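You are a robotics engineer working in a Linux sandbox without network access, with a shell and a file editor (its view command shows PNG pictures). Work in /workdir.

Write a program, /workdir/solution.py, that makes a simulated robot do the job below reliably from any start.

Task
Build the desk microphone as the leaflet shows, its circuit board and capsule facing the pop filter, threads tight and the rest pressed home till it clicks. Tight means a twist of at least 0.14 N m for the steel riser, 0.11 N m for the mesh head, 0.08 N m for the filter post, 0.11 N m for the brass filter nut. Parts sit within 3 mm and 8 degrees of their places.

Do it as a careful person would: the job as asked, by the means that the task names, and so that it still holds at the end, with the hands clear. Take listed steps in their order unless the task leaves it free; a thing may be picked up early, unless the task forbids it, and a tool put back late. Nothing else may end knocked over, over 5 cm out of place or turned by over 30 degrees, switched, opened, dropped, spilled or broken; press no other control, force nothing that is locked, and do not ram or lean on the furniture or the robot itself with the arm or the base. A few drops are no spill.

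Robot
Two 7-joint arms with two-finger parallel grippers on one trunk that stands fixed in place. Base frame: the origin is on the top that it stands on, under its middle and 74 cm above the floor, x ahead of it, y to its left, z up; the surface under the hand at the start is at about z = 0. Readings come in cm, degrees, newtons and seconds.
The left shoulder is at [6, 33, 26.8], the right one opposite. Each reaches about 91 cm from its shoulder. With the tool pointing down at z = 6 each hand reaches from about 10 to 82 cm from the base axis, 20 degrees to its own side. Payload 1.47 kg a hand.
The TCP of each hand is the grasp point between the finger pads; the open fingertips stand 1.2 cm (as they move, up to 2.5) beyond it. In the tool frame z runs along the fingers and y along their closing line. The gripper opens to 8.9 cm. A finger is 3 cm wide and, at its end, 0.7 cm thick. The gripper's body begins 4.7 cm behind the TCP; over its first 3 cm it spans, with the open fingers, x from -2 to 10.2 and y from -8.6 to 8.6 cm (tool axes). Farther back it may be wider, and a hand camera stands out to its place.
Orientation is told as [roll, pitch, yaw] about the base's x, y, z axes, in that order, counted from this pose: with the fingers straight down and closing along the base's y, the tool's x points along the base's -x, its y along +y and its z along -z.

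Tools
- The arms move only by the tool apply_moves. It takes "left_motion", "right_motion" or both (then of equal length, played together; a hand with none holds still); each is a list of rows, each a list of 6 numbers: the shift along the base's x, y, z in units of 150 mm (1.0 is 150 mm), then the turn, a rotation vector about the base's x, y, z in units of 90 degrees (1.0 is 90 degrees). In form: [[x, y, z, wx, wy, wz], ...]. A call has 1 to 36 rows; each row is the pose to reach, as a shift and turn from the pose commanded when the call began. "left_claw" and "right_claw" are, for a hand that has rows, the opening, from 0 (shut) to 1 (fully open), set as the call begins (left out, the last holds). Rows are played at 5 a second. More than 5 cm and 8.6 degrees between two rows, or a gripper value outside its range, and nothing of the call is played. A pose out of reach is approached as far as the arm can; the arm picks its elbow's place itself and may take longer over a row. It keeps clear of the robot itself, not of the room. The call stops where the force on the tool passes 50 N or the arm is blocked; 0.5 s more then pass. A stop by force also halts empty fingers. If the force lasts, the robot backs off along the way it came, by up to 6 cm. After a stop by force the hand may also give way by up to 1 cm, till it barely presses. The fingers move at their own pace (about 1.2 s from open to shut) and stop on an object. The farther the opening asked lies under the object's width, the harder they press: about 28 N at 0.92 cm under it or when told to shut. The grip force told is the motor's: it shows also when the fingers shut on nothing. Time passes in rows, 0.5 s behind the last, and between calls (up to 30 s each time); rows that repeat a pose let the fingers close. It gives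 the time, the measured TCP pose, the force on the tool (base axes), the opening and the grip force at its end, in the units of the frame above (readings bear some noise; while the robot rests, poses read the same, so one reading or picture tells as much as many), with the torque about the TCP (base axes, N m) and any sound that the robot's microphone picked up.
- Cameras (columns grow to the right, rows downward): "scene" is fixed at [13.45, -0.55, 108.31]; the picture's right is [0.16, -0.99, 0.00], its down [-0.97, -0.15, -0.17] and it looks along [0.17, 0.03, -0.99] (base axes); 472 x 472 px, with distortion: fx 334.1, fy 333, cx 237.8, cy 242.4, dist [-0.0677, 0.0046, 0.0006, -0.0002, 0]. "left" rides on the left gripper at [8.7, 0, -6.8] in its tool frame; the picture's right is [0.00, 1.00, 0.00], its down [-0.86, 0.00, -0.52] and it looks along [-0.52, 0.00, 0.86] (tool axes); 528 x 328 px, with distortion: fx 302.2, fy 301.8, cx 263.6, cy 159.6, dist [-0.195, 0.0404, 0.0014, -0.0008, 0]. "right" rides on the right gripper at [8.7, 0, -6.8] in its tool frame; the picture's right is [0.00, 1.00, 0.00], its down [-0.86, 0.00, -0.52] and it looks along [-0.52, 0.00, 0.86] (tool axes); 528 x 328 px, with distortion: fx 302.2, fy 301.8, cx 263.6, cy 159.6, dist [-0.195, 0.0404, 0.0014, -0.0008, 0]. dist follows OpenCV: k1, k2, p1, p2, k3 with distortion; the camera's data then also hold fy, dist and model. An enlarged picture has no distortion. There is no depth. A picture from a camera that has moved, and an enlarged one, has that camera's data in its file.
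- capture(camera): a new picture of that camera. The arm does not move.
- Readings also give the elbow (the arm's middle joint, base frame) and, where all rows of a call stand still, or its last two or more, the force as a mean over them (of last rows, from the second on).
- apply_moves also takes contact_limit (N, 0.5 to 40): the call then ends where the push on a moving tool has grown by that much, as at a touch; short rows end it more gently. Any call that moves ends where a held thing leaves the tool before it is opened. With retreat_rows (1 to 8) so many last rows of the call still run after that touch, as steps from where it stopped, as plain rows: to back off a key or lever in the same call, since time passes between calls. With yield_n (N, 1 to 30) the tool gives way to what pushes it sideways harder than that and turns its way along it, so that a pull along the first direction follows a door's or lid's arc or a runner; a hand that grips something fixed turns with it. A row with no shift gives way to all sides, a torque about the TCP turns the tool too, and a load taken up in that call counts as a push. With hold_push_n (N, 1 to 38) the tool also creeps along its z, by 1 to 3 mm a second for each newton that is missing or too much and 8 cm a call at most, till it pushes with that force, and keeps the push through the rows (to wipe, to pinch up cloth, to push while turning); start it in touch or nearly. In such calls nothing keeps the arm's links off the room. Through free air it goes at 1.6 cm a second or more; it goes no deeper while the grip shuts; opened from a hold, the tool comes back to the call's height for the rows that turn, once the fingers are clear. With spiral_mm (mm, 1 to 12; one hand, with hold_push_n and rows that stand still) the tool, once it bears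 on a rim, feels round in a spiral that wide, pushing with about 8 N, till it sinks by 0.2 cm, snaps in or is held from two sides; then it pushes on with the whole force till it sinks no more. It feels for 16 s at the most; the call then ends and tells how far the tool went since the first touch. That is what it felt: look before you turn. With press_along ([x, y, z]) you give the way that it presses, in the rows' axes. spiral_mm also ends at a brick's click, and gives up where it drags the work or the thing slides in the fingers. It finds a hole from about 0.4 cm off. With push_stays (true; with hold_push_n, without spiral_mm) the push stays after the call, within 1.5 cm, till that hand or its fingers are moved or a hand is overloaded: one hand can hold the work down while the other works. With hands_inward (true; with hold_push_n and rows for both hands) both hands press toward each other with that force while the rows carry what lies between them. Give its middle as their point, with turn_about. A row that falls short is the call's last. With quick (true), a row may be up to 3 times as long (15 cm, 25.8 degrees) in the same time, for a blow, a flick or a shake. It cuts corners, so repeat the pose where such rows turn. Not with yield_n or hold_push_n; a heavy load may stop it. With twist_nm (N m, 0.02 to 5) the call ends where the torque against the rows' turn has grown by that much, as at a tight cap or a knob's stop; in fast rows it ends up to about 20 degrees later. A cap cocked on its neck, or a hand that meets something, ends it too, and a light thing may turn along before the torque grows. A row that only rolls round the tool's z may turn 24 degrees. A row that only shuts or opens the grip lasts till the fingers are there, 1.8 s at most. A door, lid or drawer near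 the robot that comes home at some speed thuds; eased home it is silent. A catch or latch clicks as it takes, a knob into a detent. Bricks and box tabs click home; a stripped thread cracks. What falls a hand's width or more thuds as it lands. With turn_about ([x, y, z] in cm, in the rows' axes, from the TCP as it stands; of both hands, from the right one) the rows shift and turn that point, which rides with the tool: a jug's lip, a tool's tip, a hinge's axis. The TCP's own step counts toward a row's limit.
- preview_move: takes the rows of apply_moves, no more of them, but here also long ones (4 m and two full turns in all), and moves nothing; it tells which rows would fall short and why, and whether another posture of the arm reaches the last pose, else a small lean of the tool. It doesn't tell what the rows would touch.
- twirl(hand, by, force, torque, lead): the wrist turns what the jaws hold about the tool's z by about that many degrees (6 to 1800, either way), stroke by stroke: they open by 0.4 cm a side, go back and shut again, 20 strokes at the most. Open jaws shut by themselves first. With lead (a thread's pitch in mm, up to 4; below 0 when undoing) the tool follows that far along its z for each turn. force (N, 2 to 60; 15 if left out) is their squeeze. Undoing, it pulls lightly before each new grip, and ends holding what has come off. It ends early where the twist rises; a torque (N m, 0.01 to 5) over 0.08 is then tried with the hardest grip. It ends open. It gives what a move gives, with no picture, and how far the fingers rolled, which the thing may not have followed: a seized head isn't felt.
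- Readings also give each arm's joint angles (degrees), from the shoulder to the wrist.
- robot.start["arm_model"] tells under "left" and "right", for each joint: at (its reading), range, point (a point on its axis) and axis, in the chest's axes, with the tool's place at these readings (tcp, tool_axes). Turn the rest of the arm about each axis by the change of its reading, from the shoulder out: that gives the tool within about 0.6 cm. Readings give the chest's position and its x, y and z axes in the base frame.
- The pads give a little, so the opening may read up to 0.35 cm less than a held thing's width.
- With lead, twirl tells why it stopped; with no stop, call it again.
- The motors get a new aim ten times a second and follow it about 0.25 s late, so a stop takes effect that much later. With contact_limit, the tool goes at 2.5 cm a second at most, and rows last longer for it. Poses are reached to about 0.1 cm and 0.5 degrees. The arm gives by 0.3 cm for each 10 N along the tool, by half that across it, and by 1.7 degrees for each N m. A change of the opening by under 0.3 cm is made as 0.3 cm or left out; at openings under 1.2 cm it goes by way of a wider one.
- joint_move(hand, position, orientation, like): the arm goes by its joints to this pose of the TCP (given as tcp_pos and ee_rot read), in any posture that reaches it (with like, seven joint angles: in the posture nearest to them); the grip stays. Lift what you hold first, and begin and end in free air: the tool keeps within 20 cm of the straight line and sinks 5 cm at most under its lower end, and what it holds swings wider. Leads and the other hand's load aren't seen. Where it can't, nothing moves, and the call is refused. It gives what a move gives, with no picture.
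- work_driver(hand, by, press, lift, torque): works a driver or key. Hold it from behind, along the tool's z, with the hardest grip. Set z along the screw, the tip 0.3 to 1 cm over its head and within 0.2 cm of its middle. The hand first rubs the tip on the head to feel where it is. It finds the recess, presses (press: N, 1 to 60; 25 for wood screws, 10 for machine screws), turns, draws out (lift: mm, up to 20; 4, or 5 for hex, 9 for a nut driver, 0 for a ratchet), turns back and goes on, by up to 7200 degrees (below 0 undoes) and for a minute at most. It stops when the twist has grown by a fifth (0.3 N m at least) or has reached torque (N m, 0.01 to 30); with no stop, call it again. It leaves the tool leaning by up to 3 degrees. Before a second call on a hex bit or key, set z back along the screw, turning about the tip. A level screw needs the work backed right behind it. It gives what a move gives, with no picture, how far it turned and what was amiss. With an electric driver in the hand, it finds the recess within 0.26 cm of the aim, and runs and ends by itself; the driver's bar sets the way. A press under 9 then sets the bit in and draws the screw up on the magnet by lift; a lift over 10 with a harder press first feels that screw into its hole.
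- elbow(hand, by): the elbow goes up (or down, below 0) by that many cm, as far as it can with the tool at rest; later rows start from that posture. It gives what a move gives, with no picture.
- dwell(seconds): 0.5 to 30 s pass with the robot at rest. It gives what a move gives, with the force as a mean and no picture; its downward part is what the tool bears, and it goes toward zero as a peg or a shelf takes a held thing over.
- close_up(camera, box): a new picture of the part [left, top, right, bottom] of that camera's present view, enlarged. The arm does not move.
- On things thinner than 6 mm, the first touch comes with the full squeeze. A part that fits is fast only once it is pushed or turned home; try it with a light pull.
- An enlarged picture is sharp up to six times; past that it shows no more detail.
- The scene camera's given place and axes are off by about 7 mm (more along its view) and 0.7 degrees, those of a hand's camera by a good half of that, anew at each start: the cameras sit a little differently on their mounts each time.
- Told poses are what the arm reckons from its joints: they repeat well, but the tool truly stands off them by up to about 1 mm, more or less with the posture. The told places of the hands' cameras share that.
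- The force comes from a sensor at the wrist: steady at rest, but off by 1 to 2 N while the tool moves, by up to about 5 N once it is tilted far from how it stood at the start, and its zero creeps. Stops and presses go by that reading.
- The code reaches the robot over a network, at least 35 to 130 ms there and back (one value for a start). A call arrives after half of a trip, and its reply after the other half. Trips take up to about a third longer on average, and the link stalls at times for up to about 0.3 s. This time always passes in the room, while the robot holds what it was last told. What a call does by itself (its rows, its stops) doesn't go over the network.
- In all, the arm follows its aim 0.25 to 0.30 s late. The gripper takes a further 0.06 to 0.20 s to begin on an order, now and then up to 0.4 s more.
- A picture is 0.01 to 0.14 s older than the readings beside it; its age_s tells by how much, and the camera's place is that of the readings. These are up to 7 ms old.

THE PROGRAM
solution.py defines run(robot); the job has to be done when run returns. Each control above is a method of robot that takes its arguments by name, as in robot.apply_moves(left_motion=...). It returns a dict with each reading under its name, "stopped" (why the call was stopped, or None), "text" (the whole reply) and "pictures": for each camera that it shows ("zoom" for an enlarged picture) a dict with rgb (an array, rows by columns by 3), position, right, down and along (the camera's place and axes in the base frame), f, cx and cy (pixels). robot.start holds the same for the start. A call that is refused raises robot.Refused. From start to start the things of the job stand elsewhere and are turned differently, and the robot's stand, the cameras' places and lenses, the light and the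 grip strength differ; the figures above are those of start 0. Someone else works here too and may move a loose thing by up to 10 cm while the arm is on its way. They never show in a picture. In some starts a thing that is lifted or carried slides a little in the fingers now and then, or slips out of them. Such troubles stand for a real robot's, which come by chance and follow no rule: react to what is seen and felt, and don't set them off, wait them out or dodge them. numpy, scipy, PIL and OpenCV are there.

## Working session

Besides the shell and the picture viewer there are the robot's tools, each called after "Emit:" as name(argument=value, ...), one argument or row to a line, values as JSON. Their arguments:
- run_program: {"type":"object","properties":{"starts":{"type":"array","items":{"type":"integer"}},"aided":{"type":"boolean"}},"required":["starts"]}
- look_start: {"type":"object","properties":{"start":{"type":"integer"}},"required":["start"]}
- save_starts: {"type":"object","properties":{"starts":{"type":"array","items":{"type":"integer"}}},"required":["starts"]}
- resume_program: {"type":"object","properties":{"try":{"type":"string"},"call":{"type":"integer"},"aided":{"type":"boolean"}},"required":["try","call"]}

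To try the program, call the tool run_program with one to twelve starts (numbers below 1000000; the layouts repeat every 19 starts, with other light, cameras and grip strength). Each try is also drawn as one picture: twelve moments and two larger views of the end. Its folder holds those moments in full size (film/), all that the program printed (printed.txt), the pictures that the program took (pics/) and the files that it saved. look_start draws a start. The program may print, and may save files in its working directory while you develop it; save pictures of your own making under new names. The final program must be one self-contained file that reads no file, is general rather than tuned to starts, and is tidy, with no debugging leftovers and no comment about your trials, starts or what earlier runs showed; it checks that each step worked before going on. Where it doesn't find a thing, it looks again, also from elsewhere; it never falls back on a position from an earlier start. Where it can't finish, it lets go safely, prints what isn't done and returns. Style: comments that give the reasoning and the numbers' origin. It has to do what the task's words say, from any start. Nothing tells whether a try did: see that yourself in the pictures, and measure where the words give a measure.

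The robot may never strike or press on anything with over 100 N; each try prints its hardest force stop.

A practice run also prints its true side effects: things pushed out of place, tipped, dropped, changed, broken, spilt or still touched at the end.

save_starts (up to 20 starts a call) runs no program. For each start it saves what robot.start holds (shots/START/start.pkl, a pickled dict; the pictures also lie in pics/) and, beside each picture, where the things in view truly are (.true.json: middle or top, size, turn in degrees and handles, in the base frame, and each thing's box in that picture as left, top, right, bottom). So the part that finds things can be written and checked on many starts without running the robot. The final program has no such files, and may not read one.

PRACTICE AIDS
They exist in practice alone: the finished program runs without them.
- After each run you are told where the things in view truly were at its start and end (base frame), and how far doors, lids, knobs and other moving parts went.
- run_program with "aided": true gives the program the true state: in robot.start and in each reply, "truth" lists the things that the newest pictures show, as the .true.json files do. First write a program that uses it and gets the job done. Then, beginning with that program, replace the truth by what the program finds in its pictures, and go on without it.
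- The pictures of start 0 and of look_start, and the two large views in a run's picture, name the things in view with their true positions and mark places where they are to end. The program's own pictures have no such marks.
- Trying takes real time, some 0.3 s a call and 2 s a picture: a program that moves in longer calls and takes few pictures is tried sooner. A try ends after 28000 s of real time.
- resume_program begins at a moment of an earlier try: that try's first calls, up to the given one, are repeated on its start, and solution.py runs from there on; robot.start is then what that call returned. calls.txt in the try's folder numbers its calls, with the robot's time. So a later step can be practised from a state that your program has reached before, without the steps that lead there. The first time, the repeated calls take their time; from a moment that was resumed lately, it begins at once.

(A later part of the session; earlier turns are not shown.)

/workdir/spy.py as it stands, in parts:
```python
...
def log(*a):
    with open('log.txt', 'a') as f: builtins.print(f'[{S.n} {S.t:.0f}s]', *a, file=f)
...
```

Emit:
run_program(
  starts=[9,12,13,14,15,16,17,18,3,4,10,11],
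  aided=true,
)

```text
start 9: the program ran to its end; ended at 923 s after 503 calls; force stops 0; side effects: none; picture: runs/037_start9/film.png
truly, at the start (base frame, cm): cast microphone foot middle [17.3, -13.1, 1.4], turned -12.0 degrees; circuit board middle [32.5, 8.3, 2.0], turned -14.0 degrees; blue body sleeve middle [44.7, 40.3, 2.5], turned 61.0 degrees; red trim ring middle [21.7, -26.6, 0.3], turned -137.0 degrees; pop filter middle [24.4, -34.9, 3.9], turned -74.0 degrees; steel riser middle [45.6, -14.3, 1.1], turned 86.0 degrees; shock mount middle [18.6, 14.7, 1.3], turned 78.0 degrees; microphone frame middle [11.5, 0.6, 2.0], turned -86.0 degrees; copper capsule deck middle [11.4, -25.3, 1.4], turned 85.0 degrees; gold capsule middle [44.5, -32.2, 0.7], turned -129.0 degrees; mesh head middle [27.5, -46.9, 2.1], turned -44.0 degrees; filter post middle [41.9, -24.8, 7.2], turned -74.0 degrees; brass filter nut middle [30.5, -18.2, 0.7], turned -62.0 degrees; leaflet middle [63.2, 10.6, 13.3], turned -90.0 degrees; solder station heat knob middle [58.0, -54.1, 2.8], turned to 0.0 degrees (shut 0.0, open 270.0); solder station middle [65.2, -60.2, 6.8], turned -100.0 degrees
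truly, at the end (base frame, cm): cast microphone foot middle [17.3, -13.1, 1.4], turned -12.0 degrees; circuit board middle [15.2, -13.6, 11.8], turned 168.0 degrees; blue body sleeve middle [15.2, -13.6, 11.8], turned 59.0 degrees; red trim ring middle [41.1, 18.0, 0.3], turned -177.0 degrees; pop filter middle [38.0, -3.1, 3.9], turned -154.0 degrees; steel riser middle [15.2, -13.6, 4.1], turned -17.0 degrees; shock mount middle [15.2, -13.6, 6.9], turned 65.0 degrees; microphone frame middle [15.2, -13.6, 10.6], turned 168.0 degrees; copper capsule deck middle [11.4, -25.3, 1.4], turned 85.0 degrees; gold capsule middle [44.6, -32.2, 0.7], turned -118.0 degrees; mesh head middle [27.5, -46.9, 2.1], turned -44.0 degrees; filter post middle [20.0, 17.9, 7.2], turned 87.0 degrees; brass filter nut middle [29.1, 8.9, 0.7], turned 58.0 degrees
truly, parts that move: solder station heat knob turns from 0 (shut) to 270 (open) degrees: 0 at the start, 0 to 0 on the way, 0 at the end

start 12: the program ran to its end; ended at 184 s after 122 calls; force stops 0; side effects: none; picture: runs/037_start12/film.png
truly, at the start (base frame, cm): cast microphone foot middle [33.4, -4.0, 1.4], turned -94.0 degrees; circuit board middle [47.3, -1.0, 2.0], turned 101.0 degrees; blue body sleeve middle [37.5, 15.1, 2.5], turned 9.0 degrees; red trim ring middle [38.5, -28.8, 0.3], turned -75.0 degrees; pop filter middle [56.8, -33.9, 3.9], turned 60.0 degrees; steel riser middle [26.4, -22.5, 1.1], turned 39.0 degrees; shock mount middle [55.0, -6.3, 1.3], turned -9.0 degrees; microphone frame middle [48.5, 8.2, 2.0], turned 72.0 degrees; copper capsule deck middle [20.9, -7.4, 1.4], turned 159.0 degrees; gold capsule middle [37.5, -19.9, 0.7], turned 51.0 degrees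; mesh head middle [44.1, -9.0, 2.1], turned -92.0 degrees; filter post middle [49.2, -16.4, 7.2], turned -94.0 degrees; brass filter nut middle [40.0, -51.8, 0.7], turned -52.0 degrees; solder station heat knob middle [63.0, -54.1, 2.8], turned to 0.0 degrees (shut 0.0, open 270.0); leaflet middle [67.1, 19.9, 13.3], turned -89.0 degrees; solder station middle [70.2, -60.2, 6.8], turned -100.0 degrees
truly, at the end (base frame, cm): cast microphone foot middle [33.4, -4.0, 1.4], turned -94.0 degrees; circuit board middle [47.3, -1.0, 2.0], turned 101.0 degrees; blue body sleeve middle [37.5, 15.1, 2.5], turned 9.0 degrees; red trim ring middle [38.5, -28.8, 0.3], turned -75.0 degrees; pop filter middle [56.8, -33.9, 3.9], turned 60.0 degrees; steel riser middle [26.4, -22.5, 1.1], turned 39.0 degrees; shock mount middle [55.0, -6.3, 1.3], turned -9.0 degrees; microphone frame middle [48.5, 8.2, 2.0], turned 72.0 degrees; copper capsule deck middle [20.9, -7.4, 1.4], turned 159.0 degrees; gold capsule middle [20.1, 12.0, 0.7], turned 61.0 degrees; mesh head middle [26.0, 23.8, 2.1], turned -101.0 degrees; filter post middle [49.2, -16.4, 7.2], turned -94.0 degrees; leaflet middle [67.1, 19.9, 13.3], turned -89.0 degrees
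truly, parts that move: solder station heat knob turns from 0 (shut) to 270 (open) degrees: 0 at the start, 0 to 0 on the way, 0 at the end

start 13: the program ran to its end; ended at 1693 s after 1003 calls; force stops 0; side effects: none; picture: runs/037_start13/film.png
truly, at the start (base frame, cm): cast microphone foot middle [41.1, 6.7, 1.4], turned -17.0 degrees; circuit board middle [21.4, -1.5, 2.0], turned 165.0 degrees; blue body sleeve middle [23.6, 43.0, 2.5], turned 6.0 degrees; red trim ring middle [16.7, -21.7, 0.3], turned 23.0 degrees; pop filter middle [28.6, -27.4, 3.9], turned 30.0 degrees; steel riser middle [43.7, 24.4, 1.1], turned 159.0 degrees; shock mount middle [41.1, 35.1, 1.3], turned 51.0 degrees; microphone frame middle [30.6, 29.9, 2.0], turned 30.0 degrees; copper capsule deck middle [24.6, 16.8, 1.4], turned 67.0 degrees; gold capsule middle [29.9, -8.6, 0.7], turned 122.0 degrees; mesh head middle [49.1, -20.5, 2.1], turned -112.0 degrees; filter post middle [53.6, -9.7, 7.2], turned -110.0 degrees; brass filter nut middle [21.2, 4.1, 0.7], turned -83.0 degrees; leaflet middle [66.7, 25.8, 13.3], turned -90.0 degrees
truly, at the end (base frame, cm): cast microphone foot middle [41.1, 6.7, 1.4], turned -17.0 degrees; blue body sleeve middle [39.0, 6.3, 11.8], turned -17.0 degrees; red trim ring middle [39.0, 6.3, 14.9], turned 135.0 degrees; pop filter middle [47.0, 5.5, 17.7], turned -17.0 degrees; steel riser middle [39.0, 6.3, 4.1], turned -158.0 degrees; shock mount middle [39.0, 6.3, 6.9], turned 23.0 degrees; microphone frame middle [39.0, 6.3, 10.6], turned -19.0 degrees; copper capsule deck middle [39.0, 6.3, 15.3], turned 49.0 degrees; gold capsule middle [39.0, 6.3, 17.8], turned 162.0 degrees; mesh head middle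 [39.0, 6.3, 17.9], turned 129.0 degrees; filter post middle [48.1, 9.4, 8.8], turned -37.0 degrees; brass filter nut middle [48.1, 9.4, 15.6], turned -80.0 degrees
truly, parts that move: solder station heat knob turns from 0 (shut) to 270 (open) degrees: 0 at the start, 0 to 0 on the way, 0 at the end

start 14: the program ran to its end; ended at 739 s after 404 calls; force stops 0; side effects: none; picture: runs/037_start14/film.png
truly, at the start (base frame, cm): cast microphone foot middle [41.9, -0.4, 1.4], turned 175.0 degrees; circuit board middle [42.0, 10.5, 2.0], turned 28.0 degrees; blue body sleeve middle [22.9, 10.7, 2.5], turned -112.0 degrees; red trim ring middle [22.5, -34.4, 0.3], turned 178.0 degrees; pop filter middle [38.7, -20.0, 3.9], turned -164.0 degrees; steel riser middle [18.0, -2.3, 1.1], turned 83.0 degrees; shock mount middle [25.9, 41.7, 1.3], turned -147.0 degrees; microphone frame middle [45.1, 17.7, 2.0], turned -129.0 degrees; copper capsule deck middle [22.2, -12.5, 1.4], turned 18.0 degrees; gold capsule middle [49.1, -15.3, 0.7], turned -66.0 degrees; mesh head middle [27.0, -24.4, 2.1], turned -93.0 degrees; filter post middle [55.8, -2.0, 7.2], turned -113.0 degrees; brass filter nut middle [56.7, -27.7, 0.7], turned 164.0 degrees; leaflet middle [63.5, 25.3, 13.3], turned -88.0 degrees; solder station heat knob middle [63.0, -44.1, 2.8], turned to 0.0 degrees (shut 0.0, open 270.0)
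truly, at the end (base frame, cm): 
truly, parts that move: solder station heat knob turns from 0 (shut) to 270 (open) degrees: 0 at the start, 0 to 0 on the way, 0 at the end

start 15: the program ran to its end; ended at 905 s after 526 calls; force stops 0; side effects: dm ring on the floor; picture: runs/037_start15/film.png
truly, at the start (base frame, cm): cast microphone foot middle [39.4, 1.2, 1.4], turned -156.0 degrees; circuit board middle [36.6, 35.2, 2.0], turned 179.0 degrees; blue body sleeve middle [38.4, 51.7, 2.5], turned 53.0 degrees; red trim ring middle [18.2, 10.4, 0.3], turned 125.0 degrees; pop filter middle [22.9, -29.6, 3.9], turned -12.0 degrees; steel riser middle [27.2, 19.5, 1.1], turned -7.0 degrees; shock mount middle [15.0, 22.1, 1.3], turned 118.0 degrees; microphone frame middle [40.9, 25.4, 2.0], turned 94.0 degrees; copper capsule deck middle [24.5, -16.5, 1.4], turned -60.0 degrees; gold capsule middle [46.6, -23.0, 0.7], turned -83.0 degrees; mesh head middle [14.8, -23.9, 2.1], turned 37.0 degrees; filter post middle [52.3, -12.8, 7.2], turned -57.0 degrees; brass filter nut middle [26.5, -9.5, 0.7], turned 81.0 degrees; leaflet middle [64.0, 17.4, 13.3], turned -93.0 degrees
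truly, at the end (base frame, cm): cast microphone foot middle [39.5, 1.1, 1.4], turned -157.0 degrees; blue body sleeve middle [40.9, 2.8, 11.8], turned -105.0 degrees; red trim ring middle [-63.2, 27.6, -71.9], turned 172.0 degrees; pop filter middle [22.9, -29.6, 3.9], turned -12.0 degrees; steel riser middle [40.8, 2.8, 4.1], turned -138.0 degrees; shock mount middle [40.8, 2.8, 6.9], turned 39.0 degrees; microphone frame middle [40.8, 2.8, 10.6], turned 23.0 degrees; copper capsule deck middle [40.8, 2.8, 15.3], turned 163.0 degrees; gold capsule middle [40.8, 2.8, 17.8], turned 24.0 degrees; mesh head middle [14.8, -23.9, 2.1], turned 37.0 degrees; filter post middle [52.3, -12.8, 7.2], turned -57.0 degrees; brass filter nut middle [26.5, -9.5, 0.7], turned 81.0 degrees
truly, parts that move: solder station heat knob turns from 0 (shut) to 270 (open) degrees: 0 at the start, 0 to 0 on the way, 0 at the end

start 16: the program ran to its end; ended at 1556 s after 907 calls; force stops 0; side effects: none; picture: runs/037_start16/film.png
truly, at the start (base frame, cm): cast microphone foot middle [31.4, -3.7, 1.4], turned -138.0 degrees; circuit board middle [23.9, 18.7, 2.0], turned 77.0 degrees; blue body sleeve middle [35.2, 20.5, 2.5], turned 84.0 degrees; red trim ring middle [25.2, -28.6, 0.3], turned -110.0 degrees; pop filter middle [48.7, -16.8, 3.9], turned 104.0 degrees; steel riser middle [48.4, 2.2, 1.1], turned -149.0 degrees; shock mount middle [41.6, 28.8, 1.3], turned -58.0 degrees; microphone frame middle [21.8, 33.6, 2.0], turned -26.0 degrees; copper capsule deck middle [33.0, -26.8, 1.4], turned 74.0 degrees; gold capsule middle [43.8, -26.1, 0.7], turned 94.0 degrees; mesh head middle [64.3, -8.8, 2.1], turned 75.0 degrees; filter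 post middle [55.1, -6.8, 7.2], turned -83.0 degrees; brass filter nut middle [28.9, -20.1, 0.7], turned -36.0 degrees; leaflet middle [67.9, 25.9, 13.3], turned -90.0 degrees; solder station heat knob middle [63.0, -44.1, 2.8], turned to 0.0 degrees (shut 0.0, open 270.0); solder station middle [70.2, -50.2, 6.8], turned -100.0 degrees
truly, at the end (base frame, cm): cast microphone foot middle [31.4, -3.8, 1.4], turned -139.0 degrees; blue body sleeve middle [32.2, -1.8, 11.8], turned -57.0 degrees; red trim ring middle [32.2, -1.9, 14.9], turned 109.0 degrees; pop filter middle [27.4, -8.3, 17.7], turned -138.0 degrees; steel riser middle [32.2, -1.9, 4.1], turned 51.0 degrees; shock mount middle [32.2, -1.9, 6.9], turned 162.0 degrees; microphone frame middle [32.2, -1.9, 10.6], turned 39.0 degrees; copper capsule deck middle [32.2, -1.9, 15.3], turned -67.0 degrees; mesh head middle [32.2, -1.9, 17.9], turned 44.0 degrees; filter post middle [30.0, -11.2, 8.8], turned -92.0 degrees; brass filter nut middle [30.0, -11.2, 15.6], turned -20.0 degrees
truly, parts that move: solder station heat knob turns from 0 (shut) to 270 (open) degrees: 0 at the start, 0 to 0 on the way, 0 at the end

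start 17: the program ran to its end; ended at 1492 s after 900 calls; force stops 0; side effects: none; picture: runs/037_start17/film.png
truly, at the start (base frame, cm): cast microphone foot middle [24.4, 9.2, 1.4], turned 3.0 degrees; circuit board middle [17.0, 24.1, 2.0], turned 0.0 degrees; blue body sleeve middle [9.2, 7.4, 2.5], turned -33.0 degrees; red trim ring middle [38.3, 6.3, 0.3], turned -65.0 degrees; pop filter middle [48.2, -23.1, 3.9], turned 130.0 degrees; steel riser middle [41.8, -0.1, 1.1], turned 174.0 degrees; shock mount middle [49.5, 33.2, 1.3], turned 142.0 degrees; microphone frame middle [38.1, 18.9, 2.0], turned -28.0 degrees; copper capsule deck middle [23.1, -2.7, 1.4], turned -21.0 degrees; gold capsule middle [31.3, -4.5, 0.7], turned 44.0 degrees; mesh head middle [8.9, -8.0, 2.1], turned -77.0 degrees; filter post middle [48.1, -6.3, 7.2], turned -122.0 degrees; brass filter nut middle [49.0, -40.5, 0.7], turned 136.0 degrees; leaflet middle [67.0, 16.5, 13.3], turned -93.0 degrees
truly, at the end (base frame, cm): cast microphone foot middle [24.4, 9.2, 1.4], turned 3.0 degrees; blue body sleeve middle [22.6, 8.1, 11.8], turned -35.0 degrees; red trim ring middle [22.5, 8.1, 14.9], turned -61.0 degrees; pop filter middle [30.3, 10.1, 17.7], turned 3.0 degrees; steel riser middle [22.6, 8.1, 4.1], turned -172.0 degrees; shock mount middle [22.6, 8.1, 6.9], turned 150.0 degrees; microphone frame middle [22.6, 8.1, 10.6], turned -177.0 degrees; copper capsule deck middle [22.6, 8.1, 15.3], turned -20.0 degrees; mesh head middle [22.6, 8.1, 17.9], turned 1.0 degrees; filter post middle [30.0, 14.1, 8.8], turned -45.0 degrees; brass filter nut middle [30.0, 14.1, 15.6], turned -118.0 degrees
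truly, parts that move: solder station heat knob turns from 0 (shut) to 270 (open) degrees: 0 at the start, 0 to 0 on the way, 0 at the end

start 18: the program ran to its end; ended at 2049 s after 1171 calls; force stops 0; side effects: none; picture: runs/037_start18/film.png
truly, at the start (base frame, cm): cast microphone foot middle [20.5, -1.2, 1.4], turned -5.0 degrees; circuit board middle [34.2, 28.0, 2.0], turned 169.0 degrees; blue body sleeve middle [34.7, 11.7, 2.5], turned 63.0 degrees; red trim ring middle [19.9, -32.9, 0.3], turned 170.0 degrees; steel riser middle [14.6, 15.1, 1.1], turned -159.0 degrees; shock mount middle [34.9, 36.6, 1.3], turned 161.0 degrees; microphone frame middle [34.4, -5.8, 2.0], turned -56.0 degrees; copper capsule deck middle [43.2, -13.6, 1.4], turned -110.0 degrees; gold capsule middle [36.5, 4.6, 0.7], turned -103.0 degrees; mesh head middle [10.1, -19.6, 2.1], turned -12.0 degrees; filter post middle [26.6, -24.3, 7.2], turned -86.0 degrees; brass filter nut middle [24.6, -14.5, 0.7], turned -4.0 degrees; leaflet middle [58.5, 14.9, 13.3], turned -90.0 degrees
truly, at the end (base frame, cm): cast microphone foot middle [20.4, -1.3, 1.4], turned -5.0 degrees; blue body sleeve middle [18.4, -2.1, 11.8], turned 57.0 degrees; red trim ring middle [18.4, -2.1, 14.9], turned 164.0 degrees; pop filter middle [26.4, -1.0, 17.7], turned -4.0 degrees; steel riser middle [18.5, -2.1, 4.1], turned -66.0 degrees; shock mount middle [18.5, -2.1, 6.9], turned 157.0 degrees; microphone frame middle [18.5, -2.1, 10.6], turned 175.0 degrees; copper capsule deck middle [18.5, -2.1, 15.3], turned -116.0 degrees; mesh head middle [18.5, -2.1, 17.9], turned 51.0 degrees; filter post middle [26.7, 2.8, 8.8], turned -75.0 degrees; brass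 filter nut middle [26.7, 2.8, 15.6], turned 151.0 degrees
truly, parts that move: solder station heat knob turns from 0 (shut) to 270 (open) degrees: 0 at the start, 0 to 0 on the way, 0 at the end

start 3: the program ran to its end; ended at 1481 s after 886 calls; force stops 0; side effects: none; picture: runs/037_start3/film.png
truly, at the start (base frame, cm): cast microphone foot middle [36.4, 3.0, 1.4], turned 11.0 degrees; circuit board middle [46.6, 22.0, 2.0], turned 3.0 degrees; blue body sleeve middle [40.7, 40.5, 2.5], turned 154.0 degrees; red trim ring middle [8.7, -5.5, 0.3], turned 137.0 degrees; pop filter middle [38.7, -19.4, 3.9], turned 115.0 degrees; steel riser middle [18.8, 11.3, 1.1], turned 11.0 degrees; shock mount middle [34.9, 29.5, 1.3], turned -44.0 degrees; microphone frame middle [20.8, -2.8, 2.0], turned 64.0 degrees; copper capsule deck middle [53.5, -4.2, 1.4], turned 50.0 degrees; gold capsule middle [39.6, -27.6, 0.7], turned 169.0 degrees; mesh head middle [61.8, -4.2, 2.1], turned 28.0 degrees; filter post middle [45.3, -9.3, 7.2], turned -94.0 degrees; brass filter nut middle [29.3, -10.9, 0.7], turned -114.0 degrees; leaflet middle [63.3, 29.1, 13.3], turned -96.0 degrees
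truly, at the end (base frame, cm): cast microphone foot middle [36.4, 3.0, 1.4], turned 11.0 degrees; blue body sleeve middle [34.7, 1.6, 11.8], turned 165.0 degrees; red trim ring middle [34.7, 1.6, 14.9], turned 148.0 degrees; pop filter middle [42.0, 4.8, 17.7], turned 11.0 degrees; steel riser middle [34.7, 1.6, 4.1], turned 13.0 degrees; shock mount middle [34.7, 1.6, 6.9], turned -34.0 degrees; microphone frame middle [34.7, 1.6, 10.6], turned -169.0 degrees; copper capsule deck middle [34.7, 1.6, 15.3], turned 60.0 degrees; mesh head middle [34.7, 1.6, 17.9], turned -51.0 degrees; filter post middle [41.3, 8.6, 8.8], turned 7.0 degrees; brass filter nut middle [41.3, 8.6, 15.6], turned -131.0 degrees
truly, parts that move: solder station heat knob turns from 0 (shut) to 270 (open) degrees: 0 at the start, 0 to 0 on the way, 0 at the end

start 4: the program ran to its end; ended at 1766 s after 1008 calls; force stops 0; side effects: none; picture: runs/037_start4/film.png
truly, at the start (base frame, cm): cast microphone foot middle [20.1, -3.8, 1.4], turned 119.0 degrees; circuit board middle [33.1, 5.0, 2.0], turned 164.0 degrees; blue body sleeve middle [38.3, 27.9, 2.5], turned 168.0 degrees; red trim ring middle [46.6, -23.3, 0.3], turned 134.0 degrees; pop filter middle [25.1, -37.6, 3.9], turned 0.0 degrees; steel riser middle [31.8, -27.8, 1.1], turned -71.0 degrees; shock mount middle [16.8, 23.9, 1.3], turned 42.0 degrees; microphone frame middle [39.9, -12.8, 2.0], turned 166.0 degrees; copper capsule deck middle [42.7, 10.4, 1.4], turned -59.0 degrees; gold capsule middle [54.8, -13.5, 0.7], turned 15.0 degrees; mesh head middle [15.2, -25.4, 2.1], turned 127.0 degrees; filter post middle [38.6, -20.9, 7.2], turned -59.0 degrees; brass filter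 nut middle [33.5, -18.9, 0.7], turned 89.0 degrees; leaflet middle [64.5, 14.1, 13.3], turned -101.0 degrees; solder station heat knob middle [63.0, -54.1, 2.8], turned to 0.0 degrees (shut 0.0, open 270.0); solder station middle [70.2, -60.2, 6.8], turned -100.0 degrees
truly, at the end (base frame, cm): cast microphone foot middle [20.0, -3.9, 1.4], turned 120.0 degrees; blue body sleeve middle [21.9, -5.0, 11.8], turned -56.0 degrees; red trim ring middle [21.8, -5.0, 14.9], turned -109.0 degrees; pop filter middle [16.4, 0.9, 17.7], turned 121.0 degrees; steel riser middle [21.8, -5.0, 4.1], turned -125.0 degrees; shock mount middle [21.8, -5.0, 6.9], turned -39.0 degrees; microphone frame middle [21.8, -5.0, 10.6], turned 120.0 degrees; mesh head middle [21.8, -5.0, 17.9], turned 8.0 degrees; filter post middle [13.1, -1.1, 8.8], turned 81.0 degrees; brass filter nut middle [13.1, -1.1, 15.6], turned 103.0 degrees
truly, parts that move: solder station heat knob turns from 0 (shut) to 270 (open) degrees: 0 at the start, 0 to 0 on the way, 0 at the end

start 10: the program ran to its end; ended at 1563 s after 940 calls; force stops 0; side effects: none; picture: runs/037_start10/film.png
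truly, at the start (base frame, cm): cast microphone foot middle [28.2, 2.2, 1.4], turned -106.0 degrees; circuit board middle [33.9, 36.4, 2.0], turned -161.0 degrees; blue body sleeve middle [27.7, 43.7, 2.5], turned -161.0 degrees; red trim ring middle [17.5, -43.0, 0.3], turned 28.0 degrees; pop filter middle [49.8, -2.5, 3.9], turned -164.0 degrees; steel riser middle [15.7, 25.8, 1.1], turned -159.0 degrees; shock mount middle [38.8, 20.3, 1.3], turned 71.0 degrees; microphone frame middle [24.0, 19.7, 2.0], turned -57.0 degrees; copper capsule deck middle [25.7, -32.0, 1.4], turned -88.0 degrees; gold capsule middle [43.0, -35.9, 0.7], turned -169.0 degrees; mesh head middle [14.5, -11.0, 2.1], turned 86.0 degrees; filter post middle [39.0, -14.7, 7.2], turned -80.0 degrees; brass filter nut middle [29.2, -25.1, 0.7], turned -172.0 degrees; solder station heat knob middle [58.0, -49.1, 2.8], turned to 0.0 degrees (shut 0.0, open 270.0); solder station middle [65.2, -55.2, 6.8], turned -100.0 degrees; leaflet middle [61.5, 28.3, 13.3], turned -91.0 degrees
truly, at the end (base frame, cm): cast microphone foot middle [28.2, 2.2, 1.4], turned -107.0 degrees; blue body sleeve middle [27.8, 4.3, 11.8], turned 92.0 degrees; red trim ring middle [27.8, 4.4, 14.9], turned -78.0 degrees; pop filter middle [27.2, -3.6, 17.7], turned -107.0 degrees; steel riser middle [27.8, 4.3, 4.1], turned 90.0 degrees; shock mount middle [27.8, 4.3, 6.9], turned -35.0 degrees; microphone frame middle [27.8, 4.3, 10.6], turned 73.0 degrees; copper capsule deck middle [27.8, 4.3, 15.3], turned -54.0 degrees; mesh head middle [27.8, 4.3, 17.9], turned 71.0 degrees; filter post middle [30.9, -4.7, 8.8], turned -87.0 degrees; brass filter nut middle [30.9, -4.7, 15.6], turned 153.0 degrees
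truly, parts that move: solder station heat knob turns from 0 (shut) to 270 (open) degrees: 0 at the start, 0 to 0 on the way, 0 at the end

start 11: the program ran to its end; ended at 1668 s after 1011 calls; force stops 0; side effects: none; picture: runs/037_start11/film.png
truly, at the start (base frame, cm): cast microphone foot middle [17.1, 9.2, 1.4], turned 160.0 degrees; circuit board middle [44.0, 16.5, 2.0], turned -58.0 degrees; blue body sleeve middle [39.5, 32.4, 2.5], turned -42.0 degrees; red trim ring middle [36.6, -8.8, 0.3], turned 144.0 degrees; pop filter middle [10.4, -20.5, 3.9], turned -160.0 degrees; steel riser middle [31.6, 26.8, 1.1], turned -151.0 degrees; shock mount middle [21.5, -9.5, 1.3], turned 135.0 degrees; microphone frame middle [47.3, 5.3, 2.0], turned 74.0 degrees; copper capsule deck middle [34.5, 0.6, 1.4], turned -24.0 degrees; gold capsule middle [36.4, -33.2, 0.7], turned 172.0 degrees; mesh head middle [55.9, -16.1, 2.1], turned -14.0 degrees; filter post middle [42.8, -16.6, 7.2], turned -124.0 degrees; brass filter nut middle [29.8, -20.0, 0.7], turned 11.0 degrees; leaflet middle [67.2, 14.4, 13.3], turned -89.0 degrees; solder station heat knob middle [63.0, -54.1, 2.8], turned to 0.0 degrees (shut 0.0, open 270.0); solder station middle [70.2, -60.2, 6.8], turned -100.0 degrees
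truly, at the end (base frame, cm): cast microphone foot middle [17.1, 9.1, 1.4], turned 161.0 degrees; blue body sleeve middle [19.2, 9.4, 11.8], turned 118.0 degrees; red trim ring middle [19.2, 9.3, 14.9], turned -53.0 degrees; pop filter middle [11.2, 10.3, 17.7], turned 160.0 degrees; shock mount middle [19.2, 9.4, 6.9], turned -63.0 degrees; microphone frame middle [19.2, 9.4, 10.6], turned -18.0 degrees; copper capsule deck middle [19.2, 9.4, 15.3], turned 136.0 degrees; mesh head middle [19.2, 9.4, 17.9], turned -21.0 degrees; filter post middle [10.0, 6.7, 8.8], turned 38.0 degrees; brass filter nut middle [10.0, 6.7, 15.6], turned 138.0 degrees
truly, parts that move: solder station heat knob turns from 0 (shut) to 270 (open) degrees: 0 at the start, 0 to 0 on the way, 0 at the end
```

```bash
cd /workdir; cat > rep.sh <<'E'
#!/bin/sh
# rep.sh RUN : the program's prints (but seated/turned), events, per start
for d in runs/$1_start*; do echo "== $d"; grep -E '##|CRASH|HEARD|STOP|MOVES|NO CLICK|shut in \[.+\]|END' $d/log.txt | grep -vE '## (seated|[a-z]+ turned)' | cut -c1-170; done
E
chmod +x rep.sh; ./rep.sh 037; grep -h '## seated' runs/037_*/log.txt | awk '{a[$5]=a[$5]" "$6} END {for (k in a) print k, a[k]}'; grep -h '## .* turned' runs/037_*/log.txt | awk '{a[$4]=a[$4]" "$6"/"$8} END {for (k in a) print k, a[k]}'
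```

```text
== runs/037_start10
[51 76s] ## Setback: the right arm can't take the riser that way.
[54 85s] ## Setback: the left arm can't take the riser that way.
[300 498s]    MOVES sleeve [27.7, 43.7, 2.5] -> [34.0, 44.4, 2.5] tilt 0 take
[303 503s] ## Setback: the jaws missed the sleeve.
[311 509s] ## Setback: the sleeve has been moved.
[355 592s] ## Setback: the deck has shifted in the fingers.
[811 1361s]    MOVES filter [26.7, -3.4, 17.1] -> [26.9, -3.1, 17.1] tilt 9 build_in/run_down
[891 1491s]    MOVES filter [27.4, -3.0, 17.6] -> [27.2, -3.5, 17.7] tilt 1 build_in/square_filter
[940 1563s] END real 1420 s cpu 106 s 144 views
== runs/037_start11
[59 76s] ## Setback: the riser lies otherwise than it seemed.
[184 309s]    MOVES mount [21.5, -9.5, 1.3] -> [18.6, -17.1, 1.3] tilt 0 take
[187 314s] ## Setback: the jaws missed the mount.
[197 329s] ## Setback: the mount has been moved.
[962 1596s]    MOVES filter [12.1, 9.9, 17.7] -> [11.3, 10.3, 17.7] tilt 1 build_in/square_filter
[1011 1668s] END real 1501 s cpu 87 s 142 views
== runs/037_start12
[46 64s]    shut in ['capsule', 'head']
[59 81s]    STOP stopped in row 7 (right hand): the held thing left the tool; the commanded pose is now the measured one put_down/carry
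[60 83s] ## Setback: the capsule slipped out of the fingers.
[106 166s] ## Setback: the right arm didn't get to where it was sent.
[107 167s] ## Setback: the right arm didn't get to where it was sent.
[108 168s] ## Setback: the right arm didn't get to where it was sent.
[109 170s] ## Setback: the right arm didn't get to where it was sent.
[110 171s] ## Setback: the right arm didn't get to where it was sent.
[111 172s] ## Setback: the right arm didn't get to where it was sent.
[112 173s] ## Setback: the right arm didn't get to where it was sent.
[113 174s] ## Setback: the right arm didn't get to where it was sent.
[114 175s] ## Setback: the right arm didn't get to where it was sent.
[115 176s] ## Setback: the right arm didn't get to where it was sent.
[116 178s] ## Setback: the right arm didn't get to where it was sent.
[117 179s] ## Setback: the right arm didn't get to where it was sent.
[118 180s] ## Setback: the right arm didn't get to where it was sent.
[119 181s] ## Setback: the right arm didn't get to where it was sent.
[120 182s] ## Setback: the right arm didn't get to where it was sent.
[121 184s] ## Setback: the right arm didn't get to where it was sent.
[121 184s] ## Not done: the riser could not be built in.
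[122 184s] END real 247 s cpu 38 s 34 views
== runs/037_start13
[205 355s]    NO CLICK
[232 390s]    NO CLICK
[235 394s] ## Setback: the mount doesn't sit in the fingers as it should.
[250 420s] ## Setback: the mount has been moved.
[542 911s]    HEARD heard: thud build_in/carry
[542 911s]    STOP stopped in row 19 (left hand): the held thing left the tool; the commanded pose is now the measured one build_in/carry
[543 913s] ## Setback: the ring slipped out of the fingers.
[917 1548s]    MOVES filter [45.7, 6.0, 17.5] -> [46.1, 5.8, 17.5] tilt 4 build_in/run_down/regrip
[951 1612s]    MOVES filter [46.2, 5.8, 17.6] -> [46.9, 5.5, 17.7] tilt 1 build_in/square_filter
[1003 1693s] END real 1475 s cpu 93 s 148 views
== runs/037_start14
[81 136s]    STOP stopped in row 28 (left hand): the held thing left the tool; the commanded pose is now the measured one put_down/carry
[82 139s] ## Setback: the riser slipped out of the fingers.
[122 209s]    STOP stopped in row 18 (right hand): the held thing left the tool; the commanded pose is now the measured one put_down/carry
[123 212s] ## Setback: the sleeve slipped out of the fingers.
[143 256s]    STOP stopped in row 27 (right hand): the held thing left the tool; the commanded pose is now the measured one put_down/carry
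[144 258s] ## Setback: the riser slipped out of the fingers.
[404 739s] CRASH  (most recent call last):
[404 739s] END real 671 s cpu 75 s 84 views
== runs/037_start15
[426 707s]    HEARD heard: thud build_in/carry
[426 707s]    STOP stopped in row 26 (right hand): the held thing left the tool; the commanded pose is now the measured one build_in/carry
[427 709s]    HEARD heard: thud build_in/carry
[427 709s] ## Setback: the ring slipped out of the fingers.
[428 709s]    MOVES ring [-60.2, 27.2, -71.9] -> [-61.0, 27.3, -71.9] tilt 90 search/park/withdraw
[429 711s]    MOVES ring [-61.0, 27.3, -71.9] -> [-63.2, 27.6, -71.9] tilt 90 search/park/withdraw
[525 895s] ## Not done: the ring can't be found.
[526 905s] END real 873 s cpu 101 s 142 views
== runs/037_start16
[47 66s]    shut in ['filter']
[198 345s]    MOVES frame [21.8, 33.6, 2.0] -> [28.2, 38.5, 1.9] tilt 90 take
[199 345s]    MOVES frame [28.2, 38.5, 1.9] -> [28.8, 38.4, 1.9] tilt 90 take/look
[200 345s]    MOVES frame [28.8, 38.4, 1.9] -> [29.6, 38.1, 1.9] tilt 90 take/look/confirm/identify
[202 345s] ## Setback: the frame has been moved.
[473 806s] ## Setback: a move of the right arm was refused (it found no way there; nothing moved).
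[856 1479s]    MOVES filter [27.6, -8.0, 17.6] -> [27.3, -8.3, 17.6] tilt 1 build_in/square_filter
[907 1556s] END real 1368 s cpu 94 s 138 views
== runs/037_start17
[46 66s]    shut in ['board']
[445 730s]    HEARD heard: thud put_down/carry
[445 730s]    STOP stopped in row 25 (left hand): the held thing left the tool; the commanded pose is now the measured one put_down/carry
[446 732s] ## Setback: the head slipped out of the fingers.
[555 942s]    STOP stopped in row 12 (right hand): the held thing left the tool; the commanded pose is now the measured one build_in/carry
[556 944s] ## Setback: the post slipped out of the fingers.
[842 1407s]    MOVES filter [29.7, 10.1, 17.6] -> [30.3, 10.0, 17.7] tilt 1 build_in/square_filter
[900 1492s] END real 1323 s cpu 76 s 132 views
== runs/037_start18
[156 298s]    shut in ['head']
[519 927s] ## Setback: the filter has been moved.
[661 1213s] ## Setback: the left arm can't take the post that way.
[738 1351s] ## Setback: the nut has been moved.
[752 1371s] ## Setback: the nut has been moved.
[765 1392s] ## Setback: the nut has been moved.
[778 1413s] ## Setback: the nut has been moved.
[791 1433s] ## Setback: the nut has been moved.
[805 1454s] ## Setback: the nut has been moved.
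[819 1475s] ## Setback: the nut has been moved.
[832 1495s] ## Setback: the nut has been moved.
[846 1516s] ## Setback: the nut has been moved.
[860 1537s] ## Setback: the nut has been moved.
[873 1558s] ## Setback: the nut has been moved.
[886 1578s] ## Setback: the nut has been moved.
[906 1619s]    STOP stopped in row 18 (right hand): the arm was blocked (upper arm on something outside); the commanded pose is now the meas put_down/carry
[906 1619s] ## Setback: the right arm didn't get to where it was sent.
[1116 1966s]    MOVES filter [25.6, -0.9, 17.6] -> [26.4, -1.1, 17.7] tilt 1 build_in/square_filter
[1171 2049s] END real 1826 s cpu 186 s 268 views
== runs/037_start3
[840 1412s]    MOVES filter [41.2, 4.7, 17.6] -> [42.0, 4.8, 17.7] tilt 2 build_in/square_filter
[886 1481s] END real 1328 s cpu 82 s 131 views
== runs/037_start4
[45 63s]    shut in ['frame', 'head']
[337 602s]    STOP stopped in row 12 (left hand): the held thing left the tool; the commanded pose is now the measured one build_in/carry
[338 604s] ## Setback: the sleeve slipped out of the fingers.
[955 1686s]    MOVES filter [16.7, 0.3, 17.6] -> [16.4, 1.0, 17.7] tilt 1 build_in/square_filter
[1008 1766s] END real 1569 s cpu 92 s 152 views
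== runs/037_start9
[112 210s]    shut in ['frame', 'deck', 'ring']
[118 225s] ## Setback: the deck has been moved.
[142 265s] ## Setback: a move of the left arm was refused (it found no way there; nothing moved).
[270 505s] ## Setback: the mount lies otherwise than it seemed.
[339 625s] ## Setback: the frame lies otherwise than it seemed.
[500 914s] ## Not done: there is no way to take the deck.
[503 923s] END real 828 s cpu 100 s 118 views
board  0.48 0.36 0.49 0.48 0.52 0.47 0.44 0.55 0.48 0.51 0.54
ring  0.42 0.56 0.49 0.59 0.42 0.47 0.46 0.6
filter  0.72 0.66 0.5 0.56 0.62 0.56 0.5 0.48 0.6 0.67 0.52 0.6 0.63 0.56 0.47 0.59 0.63 0.64 0.61 0.54 0.67 0.65 0.52 0.56 0.6 0.6 0.54 0.53 0.54 0.64 0.58 0.47
sleeve  0.42 0.36 0.35 0.43 0.33 0.38 0.51 0.45 0.43 0.43
nut  2195/0.19 2141/0.17 2217/0.17 2209/0.21 2212/0.2 2216/0.18 2185/0.18 2203/0.18
riser  1071/0.21 1071/0.21 1069/0.21 1074/0.2 1075/0.22 1067/0.2 1074/0.23 1071/0.21 1071/0.23 1071/0.22 1072/0.22
post  1100/0.19 1125/0.17 1122/0.17 1103/0.19 1134/0.19 1102/0.2 1092/0.18 1091/0.19
head  1082/0.2 1081/0.18 1082/0.18 1083/0.18 1082/0.19 1083/0.19 1081/0.18 1082/0.19
```

```bash
cd /workdir; grep -A22 CRASH runs/037_start14/log.txt | cut -c1-200; sed -n '/TAKE/,$p' runs/037_start14/log.txt | grep -vE 'target|foot 0' | head -70 | cut -c1-170
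```

```text
[404 739s] CRASH  (most recent call last):
  File "solution.py", line 2216, in run
    try: _run(Spy(robot))
         ~~~~^^^^^^^^^^^^
  File "solution.py", line 2094, in run
    work_on(bench, part)
    ~~~~~~~^^^^^^^^^^^^^
  File "solution.py", line 2069, in work_on
    attempt(bench, part, lambda: advance(bench, part, cleared))
    ~~~~~~~^^^^^^^^^^^^^^^^^^^^^^^^^^^^^^^^^^^^^^^^^^^^^^^^^^^^
  File "solution.py", line 2059, in attempt
    action()
    ~~~~~~^^
  File "solution.py", line 2069, in <lambda>
    attempt(bench, part, lambda: advance(bench, part, cleared))
                                 ~~~~~~~^^^^^^^^^^^^^^^^^^^^^^
  File "solution.py", line 2030, in advance
    return (build_in if ready else put_down)(bench, plan.hand)
           ~~~~~~~~~~~~~~~~~~~~~~~~~~~~~~~~~^^^^^^^^^^^^^^^^^^
  File "solution.py", line 2157, in g
    if after: after(r, pre, *a)
              ~~~~~^^^^^^^^^^^^
  File "solution.py", line 2187, in <lambda>
[47 70s] TAKE riser left shifting_grips at [18.1 -2.3  2.6] yaw 82 lean 0 w 2.20/4.00
[55 84s]    confirm riser True 12 1.08 [ 0.03 -0.04  0.  ] tilt 90.0/90
[58 91s]    taken w 2.16 [ 0.04 -0.03 -0.01] tilt 90.0/90
[65 108s]    put down ['[ 0.1 -0.1  0. ] tilt 90.0/90[20.  0.  1.]']
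[65 108s] TAKE riser left next_grips at [19.9 -0.1  3. ] yaw 43 lean 24 w 2.20/4.00
[75 121s]    confirm riser True 1 0.91 [0.04 0.03 0.  ] tilt 90.0/90
[76 121s]    confirm riser True 12 0.90 [0.03 0.02 0.  ] tilt 90.0/90
[79 130s]    taken w 2.16 [ 0.03  0.01 -0.02] tilt 90.0/90
[81 136s]    STOP stopped in row 28 (left hand): the held thing left the tool; the commanded pose is now the measured one put_down/carry
[82 139s] ## Setback: the riser slipped out of the fingers.
[88 146s]    identify [31. 18.] riser 0.80 [ 0.03 -0.03  0.  ] tilt 90.0/90
[88 146s] TAKE post right next_grips at [55.8 -2.  12.4] yaw 80 lean 0 w 1.35/3.15
[96 159s]    confirm post True 12 0.87 [ 0.19  0.09 -0.  ] tilt 0.0/0
[99 167s]    taken w 1.36 [ 0.19  0.09 -0.02] tilt 0.1/0
[107 185s]    put down ['[-0.1 -0.2  0. ] tilt 0.0/0[ 44. -39.   7.]']
[107 185s] TAKE sleeve right next_grips at [23.  10.6  4.9] yaw -110 lean 0 w 4.04/5.84
[117 195s]    confirm sleeve True 12 1.37 [-0.07 -0.05  0.01] tilt 0.0/0
[120 205s]    taken w 4.07 [-0.01 -0.03 -0.01] tilt 0.0/0
[122 209s]    STOP stopped in row 18 (right hand): the held thing left the tool; the commanded pose is now the measured one put_down/carry
[123 212s] ## Setback: the sleeve slipped out of the fingers.
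[129 223s]    identify [19.  6.] sleeve 1.21 [-0.01 -0.06 -0.06] tilt 90.0/90
[129 223s] TAKE riser right next_grips at [30.6 18.4  3. ] yaw 56 lean 24 w 2.20/4.00
[138 242s]    confirm riser True 12 0.92 [0.19 0.01 0.  ] tilt 90.0/90
[141 250s]    taken w 2.2 [ 0.17  0.01 -0.09] tilt 90.0/90
[143 256s]    STOP stopped in row 27 (right hand): the held thing left the tool; the commanded pose is now the measured one put_down/carry
[144 258s] ## Setback: the riser slipped out of the fingers.
[150 271s]    identify [28. 25.] riser 0.81 [ 0.18 -0.23 -0.  ] tilt 90.0/90
[150 271s] TAKE riser left next_grips at [28.3 24.9  3. ] yaw -151 lean 30 w 2.20/4.00
[157 280s]    confirm riser True 12 1.12 [-0.06  0.04  0.  ] tilt 90.0/90
[160 288s]    taken w 2.16 [-0.01 -0.05 -0.  ] tilt 89.9/90
[169 312s]    put down ['[0.  0.1 0. ] tilt 0.0/0[26. 18.  3.]']
[169 312s] TAKE riser right next_grips at [26. 18.  4.] yaw -111 lean 0 w 2.20/4.00
[180 331s]    confirm riser True 12 1.20 [-0.01 -0.01  0.  ] tilt 0.0/0
[183 339s]    taken w 2.16 [-0.04 -0.07  0.  ] tilt 0.6/0
[187 344s]    held 0.49 [-0.04  0.01 -0.06] tilt 0.3/1 -> [-0.08  0.01  0.1 ] tilt 0.3/1
[193 353s]    inserted True in 3 calls; z -0.12 [-0.12  0.05  0.07] tilt 0.2/0
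[234 438s] ## riser turned 1074 twist 0.2
[235 440s]    BUILT riser [-0.28 -0.14 -0.34] tilt 0.2/0
[235 440s] TAKE mount left shifting_grips at [26.1 41.7  2.8] yaw -160 lean 20 w 5.76/7.56
[246 460s]    confirm mount True 11 1.33 [-0.02 -0.02  0.06] tilt 0.0/0
[249 471s]    taken w 5.73 [-0.    0.01  0.04] tilt 0.0/0
[257 491s]    put down ['[-0.1   0.   -0.05] tilt 0.0/0[32. 42.  1.]']
[257 491s] TAKE mount left next_grips at [32.  42.   3.9] yaw -160 lean 0 w 4.60/6.40
[265 498s]    confirm frame True 1 1.04 [0.01 0.09 0.05] tilt 90.0/90
[268 503s]    confirm mount True 11 1.36 [-0.08  0.01  0.06] tilt 0.0/0
[271 512s]    taken w 4.61 [-0.03 -0.11  0.1 ] tilt 0.4/0
[275 519s]    held 0.64 [-0.   -0.01  0.09] tilt 0.6/1 -> [-0.1  -0.01  0.08] tilt 0.7/1
[281 529s]    inserted True in 3 calls; z -0.04 [-0.1   0.01  0.04] tilt 0.3/0
[294 545s]    BUILT mount [-0.12  0.2  -0.36] tilt 0.2/0
[294 545s] TAKE frame left next_grips at [45.6 18.2  3. ] yaw 51 lean 24 w 3.90/5.70
[304 556s]    confirm frame True 1 1.11 [0.03 0.03 0.04] tilt 90.0/90
[305 556s]    confirm frame True 10 1.14 [0.04 0.03 0.03] tilt 90.0/90
[308 565s]    taken w 3.92 [ 0.03 -0.03  0.05] tilt 90.0/90
[316 585s]    put down ['[0.  0.1 0. ] tilt 0.0/0 yaw -0.4[41. 24.  3.]']
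[316 585s] TAKE frame left next_grips at [41.  24.   5.2] yaw -109 lean 0 w 3.20/5.00
[326 597s]    confirm frame True 10 1.20 [ 0.06  0.   -0.  ] tilt 0.0/0 yaw -0.0
[329 605s]    taken w 3.21 [ 0.02 -0.1   0.01] tilt 0.4/0 yaw -0.0
[333 610s]    held 0.51 [-0.01 -0.06  0.04] tilt 0.1/1 yaw -0.7 -> [ 0.03 -0.06  0.03] tilt 1.3/1 yaw -0.7
[339 622s]    inserted True in 3 calls; z 0.03 [-0.03 -0.08 -0.01] tilt 0.2/1 yaw 0.2
[353 640s]    BUILT frame [-0.2   0.08 -0.35] tilt 0.2/0 yaw 0.2
[353 640s] TAKE board left next_grips at [42.1 10.4  2.7] yaw -60 lean 0 w 1.60/3.40
[363 651s]    confirm board True 9 1.17 [-0.06  0.02  0.  ] tilt 0.0/0 yaw -0.7
[366 659s]    taken w 1.6 [ 0.   -0.06  0.04] tilt 0.1/0 yaw 0.3
[371 669s]    held 0.44 [-0.06  0.04  0.08] tilt 0.2/0 yaw 0.1 -> [-0.22 -0.06  0.07] tilt 0.3/0 yaw 0.1
[377 684s]    inserted True in 3 calls; z -0.06 [-0.25 -0.03  0.09] tilt 0.2/0 yaw 0.6
[381 688s] ## seated board 0.48
[381 688s]    BUILT board [ 0.14  0.01 -0.33] tilt 0.3/0 yaw -0.6
[381 688s] TAKE sleeve right next_grips at [19.5  7.   3. ] yaw -120 lean 35 w 4.08/5.88
[392 706s]    confirm sleeve True 8 1.30 [-0.12 -0.03  0.06] tilt 90.0/90
[395 716s]    taken w 4.07 [-0.04 -0.08 -0.  ] tilt 90.1/90
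```

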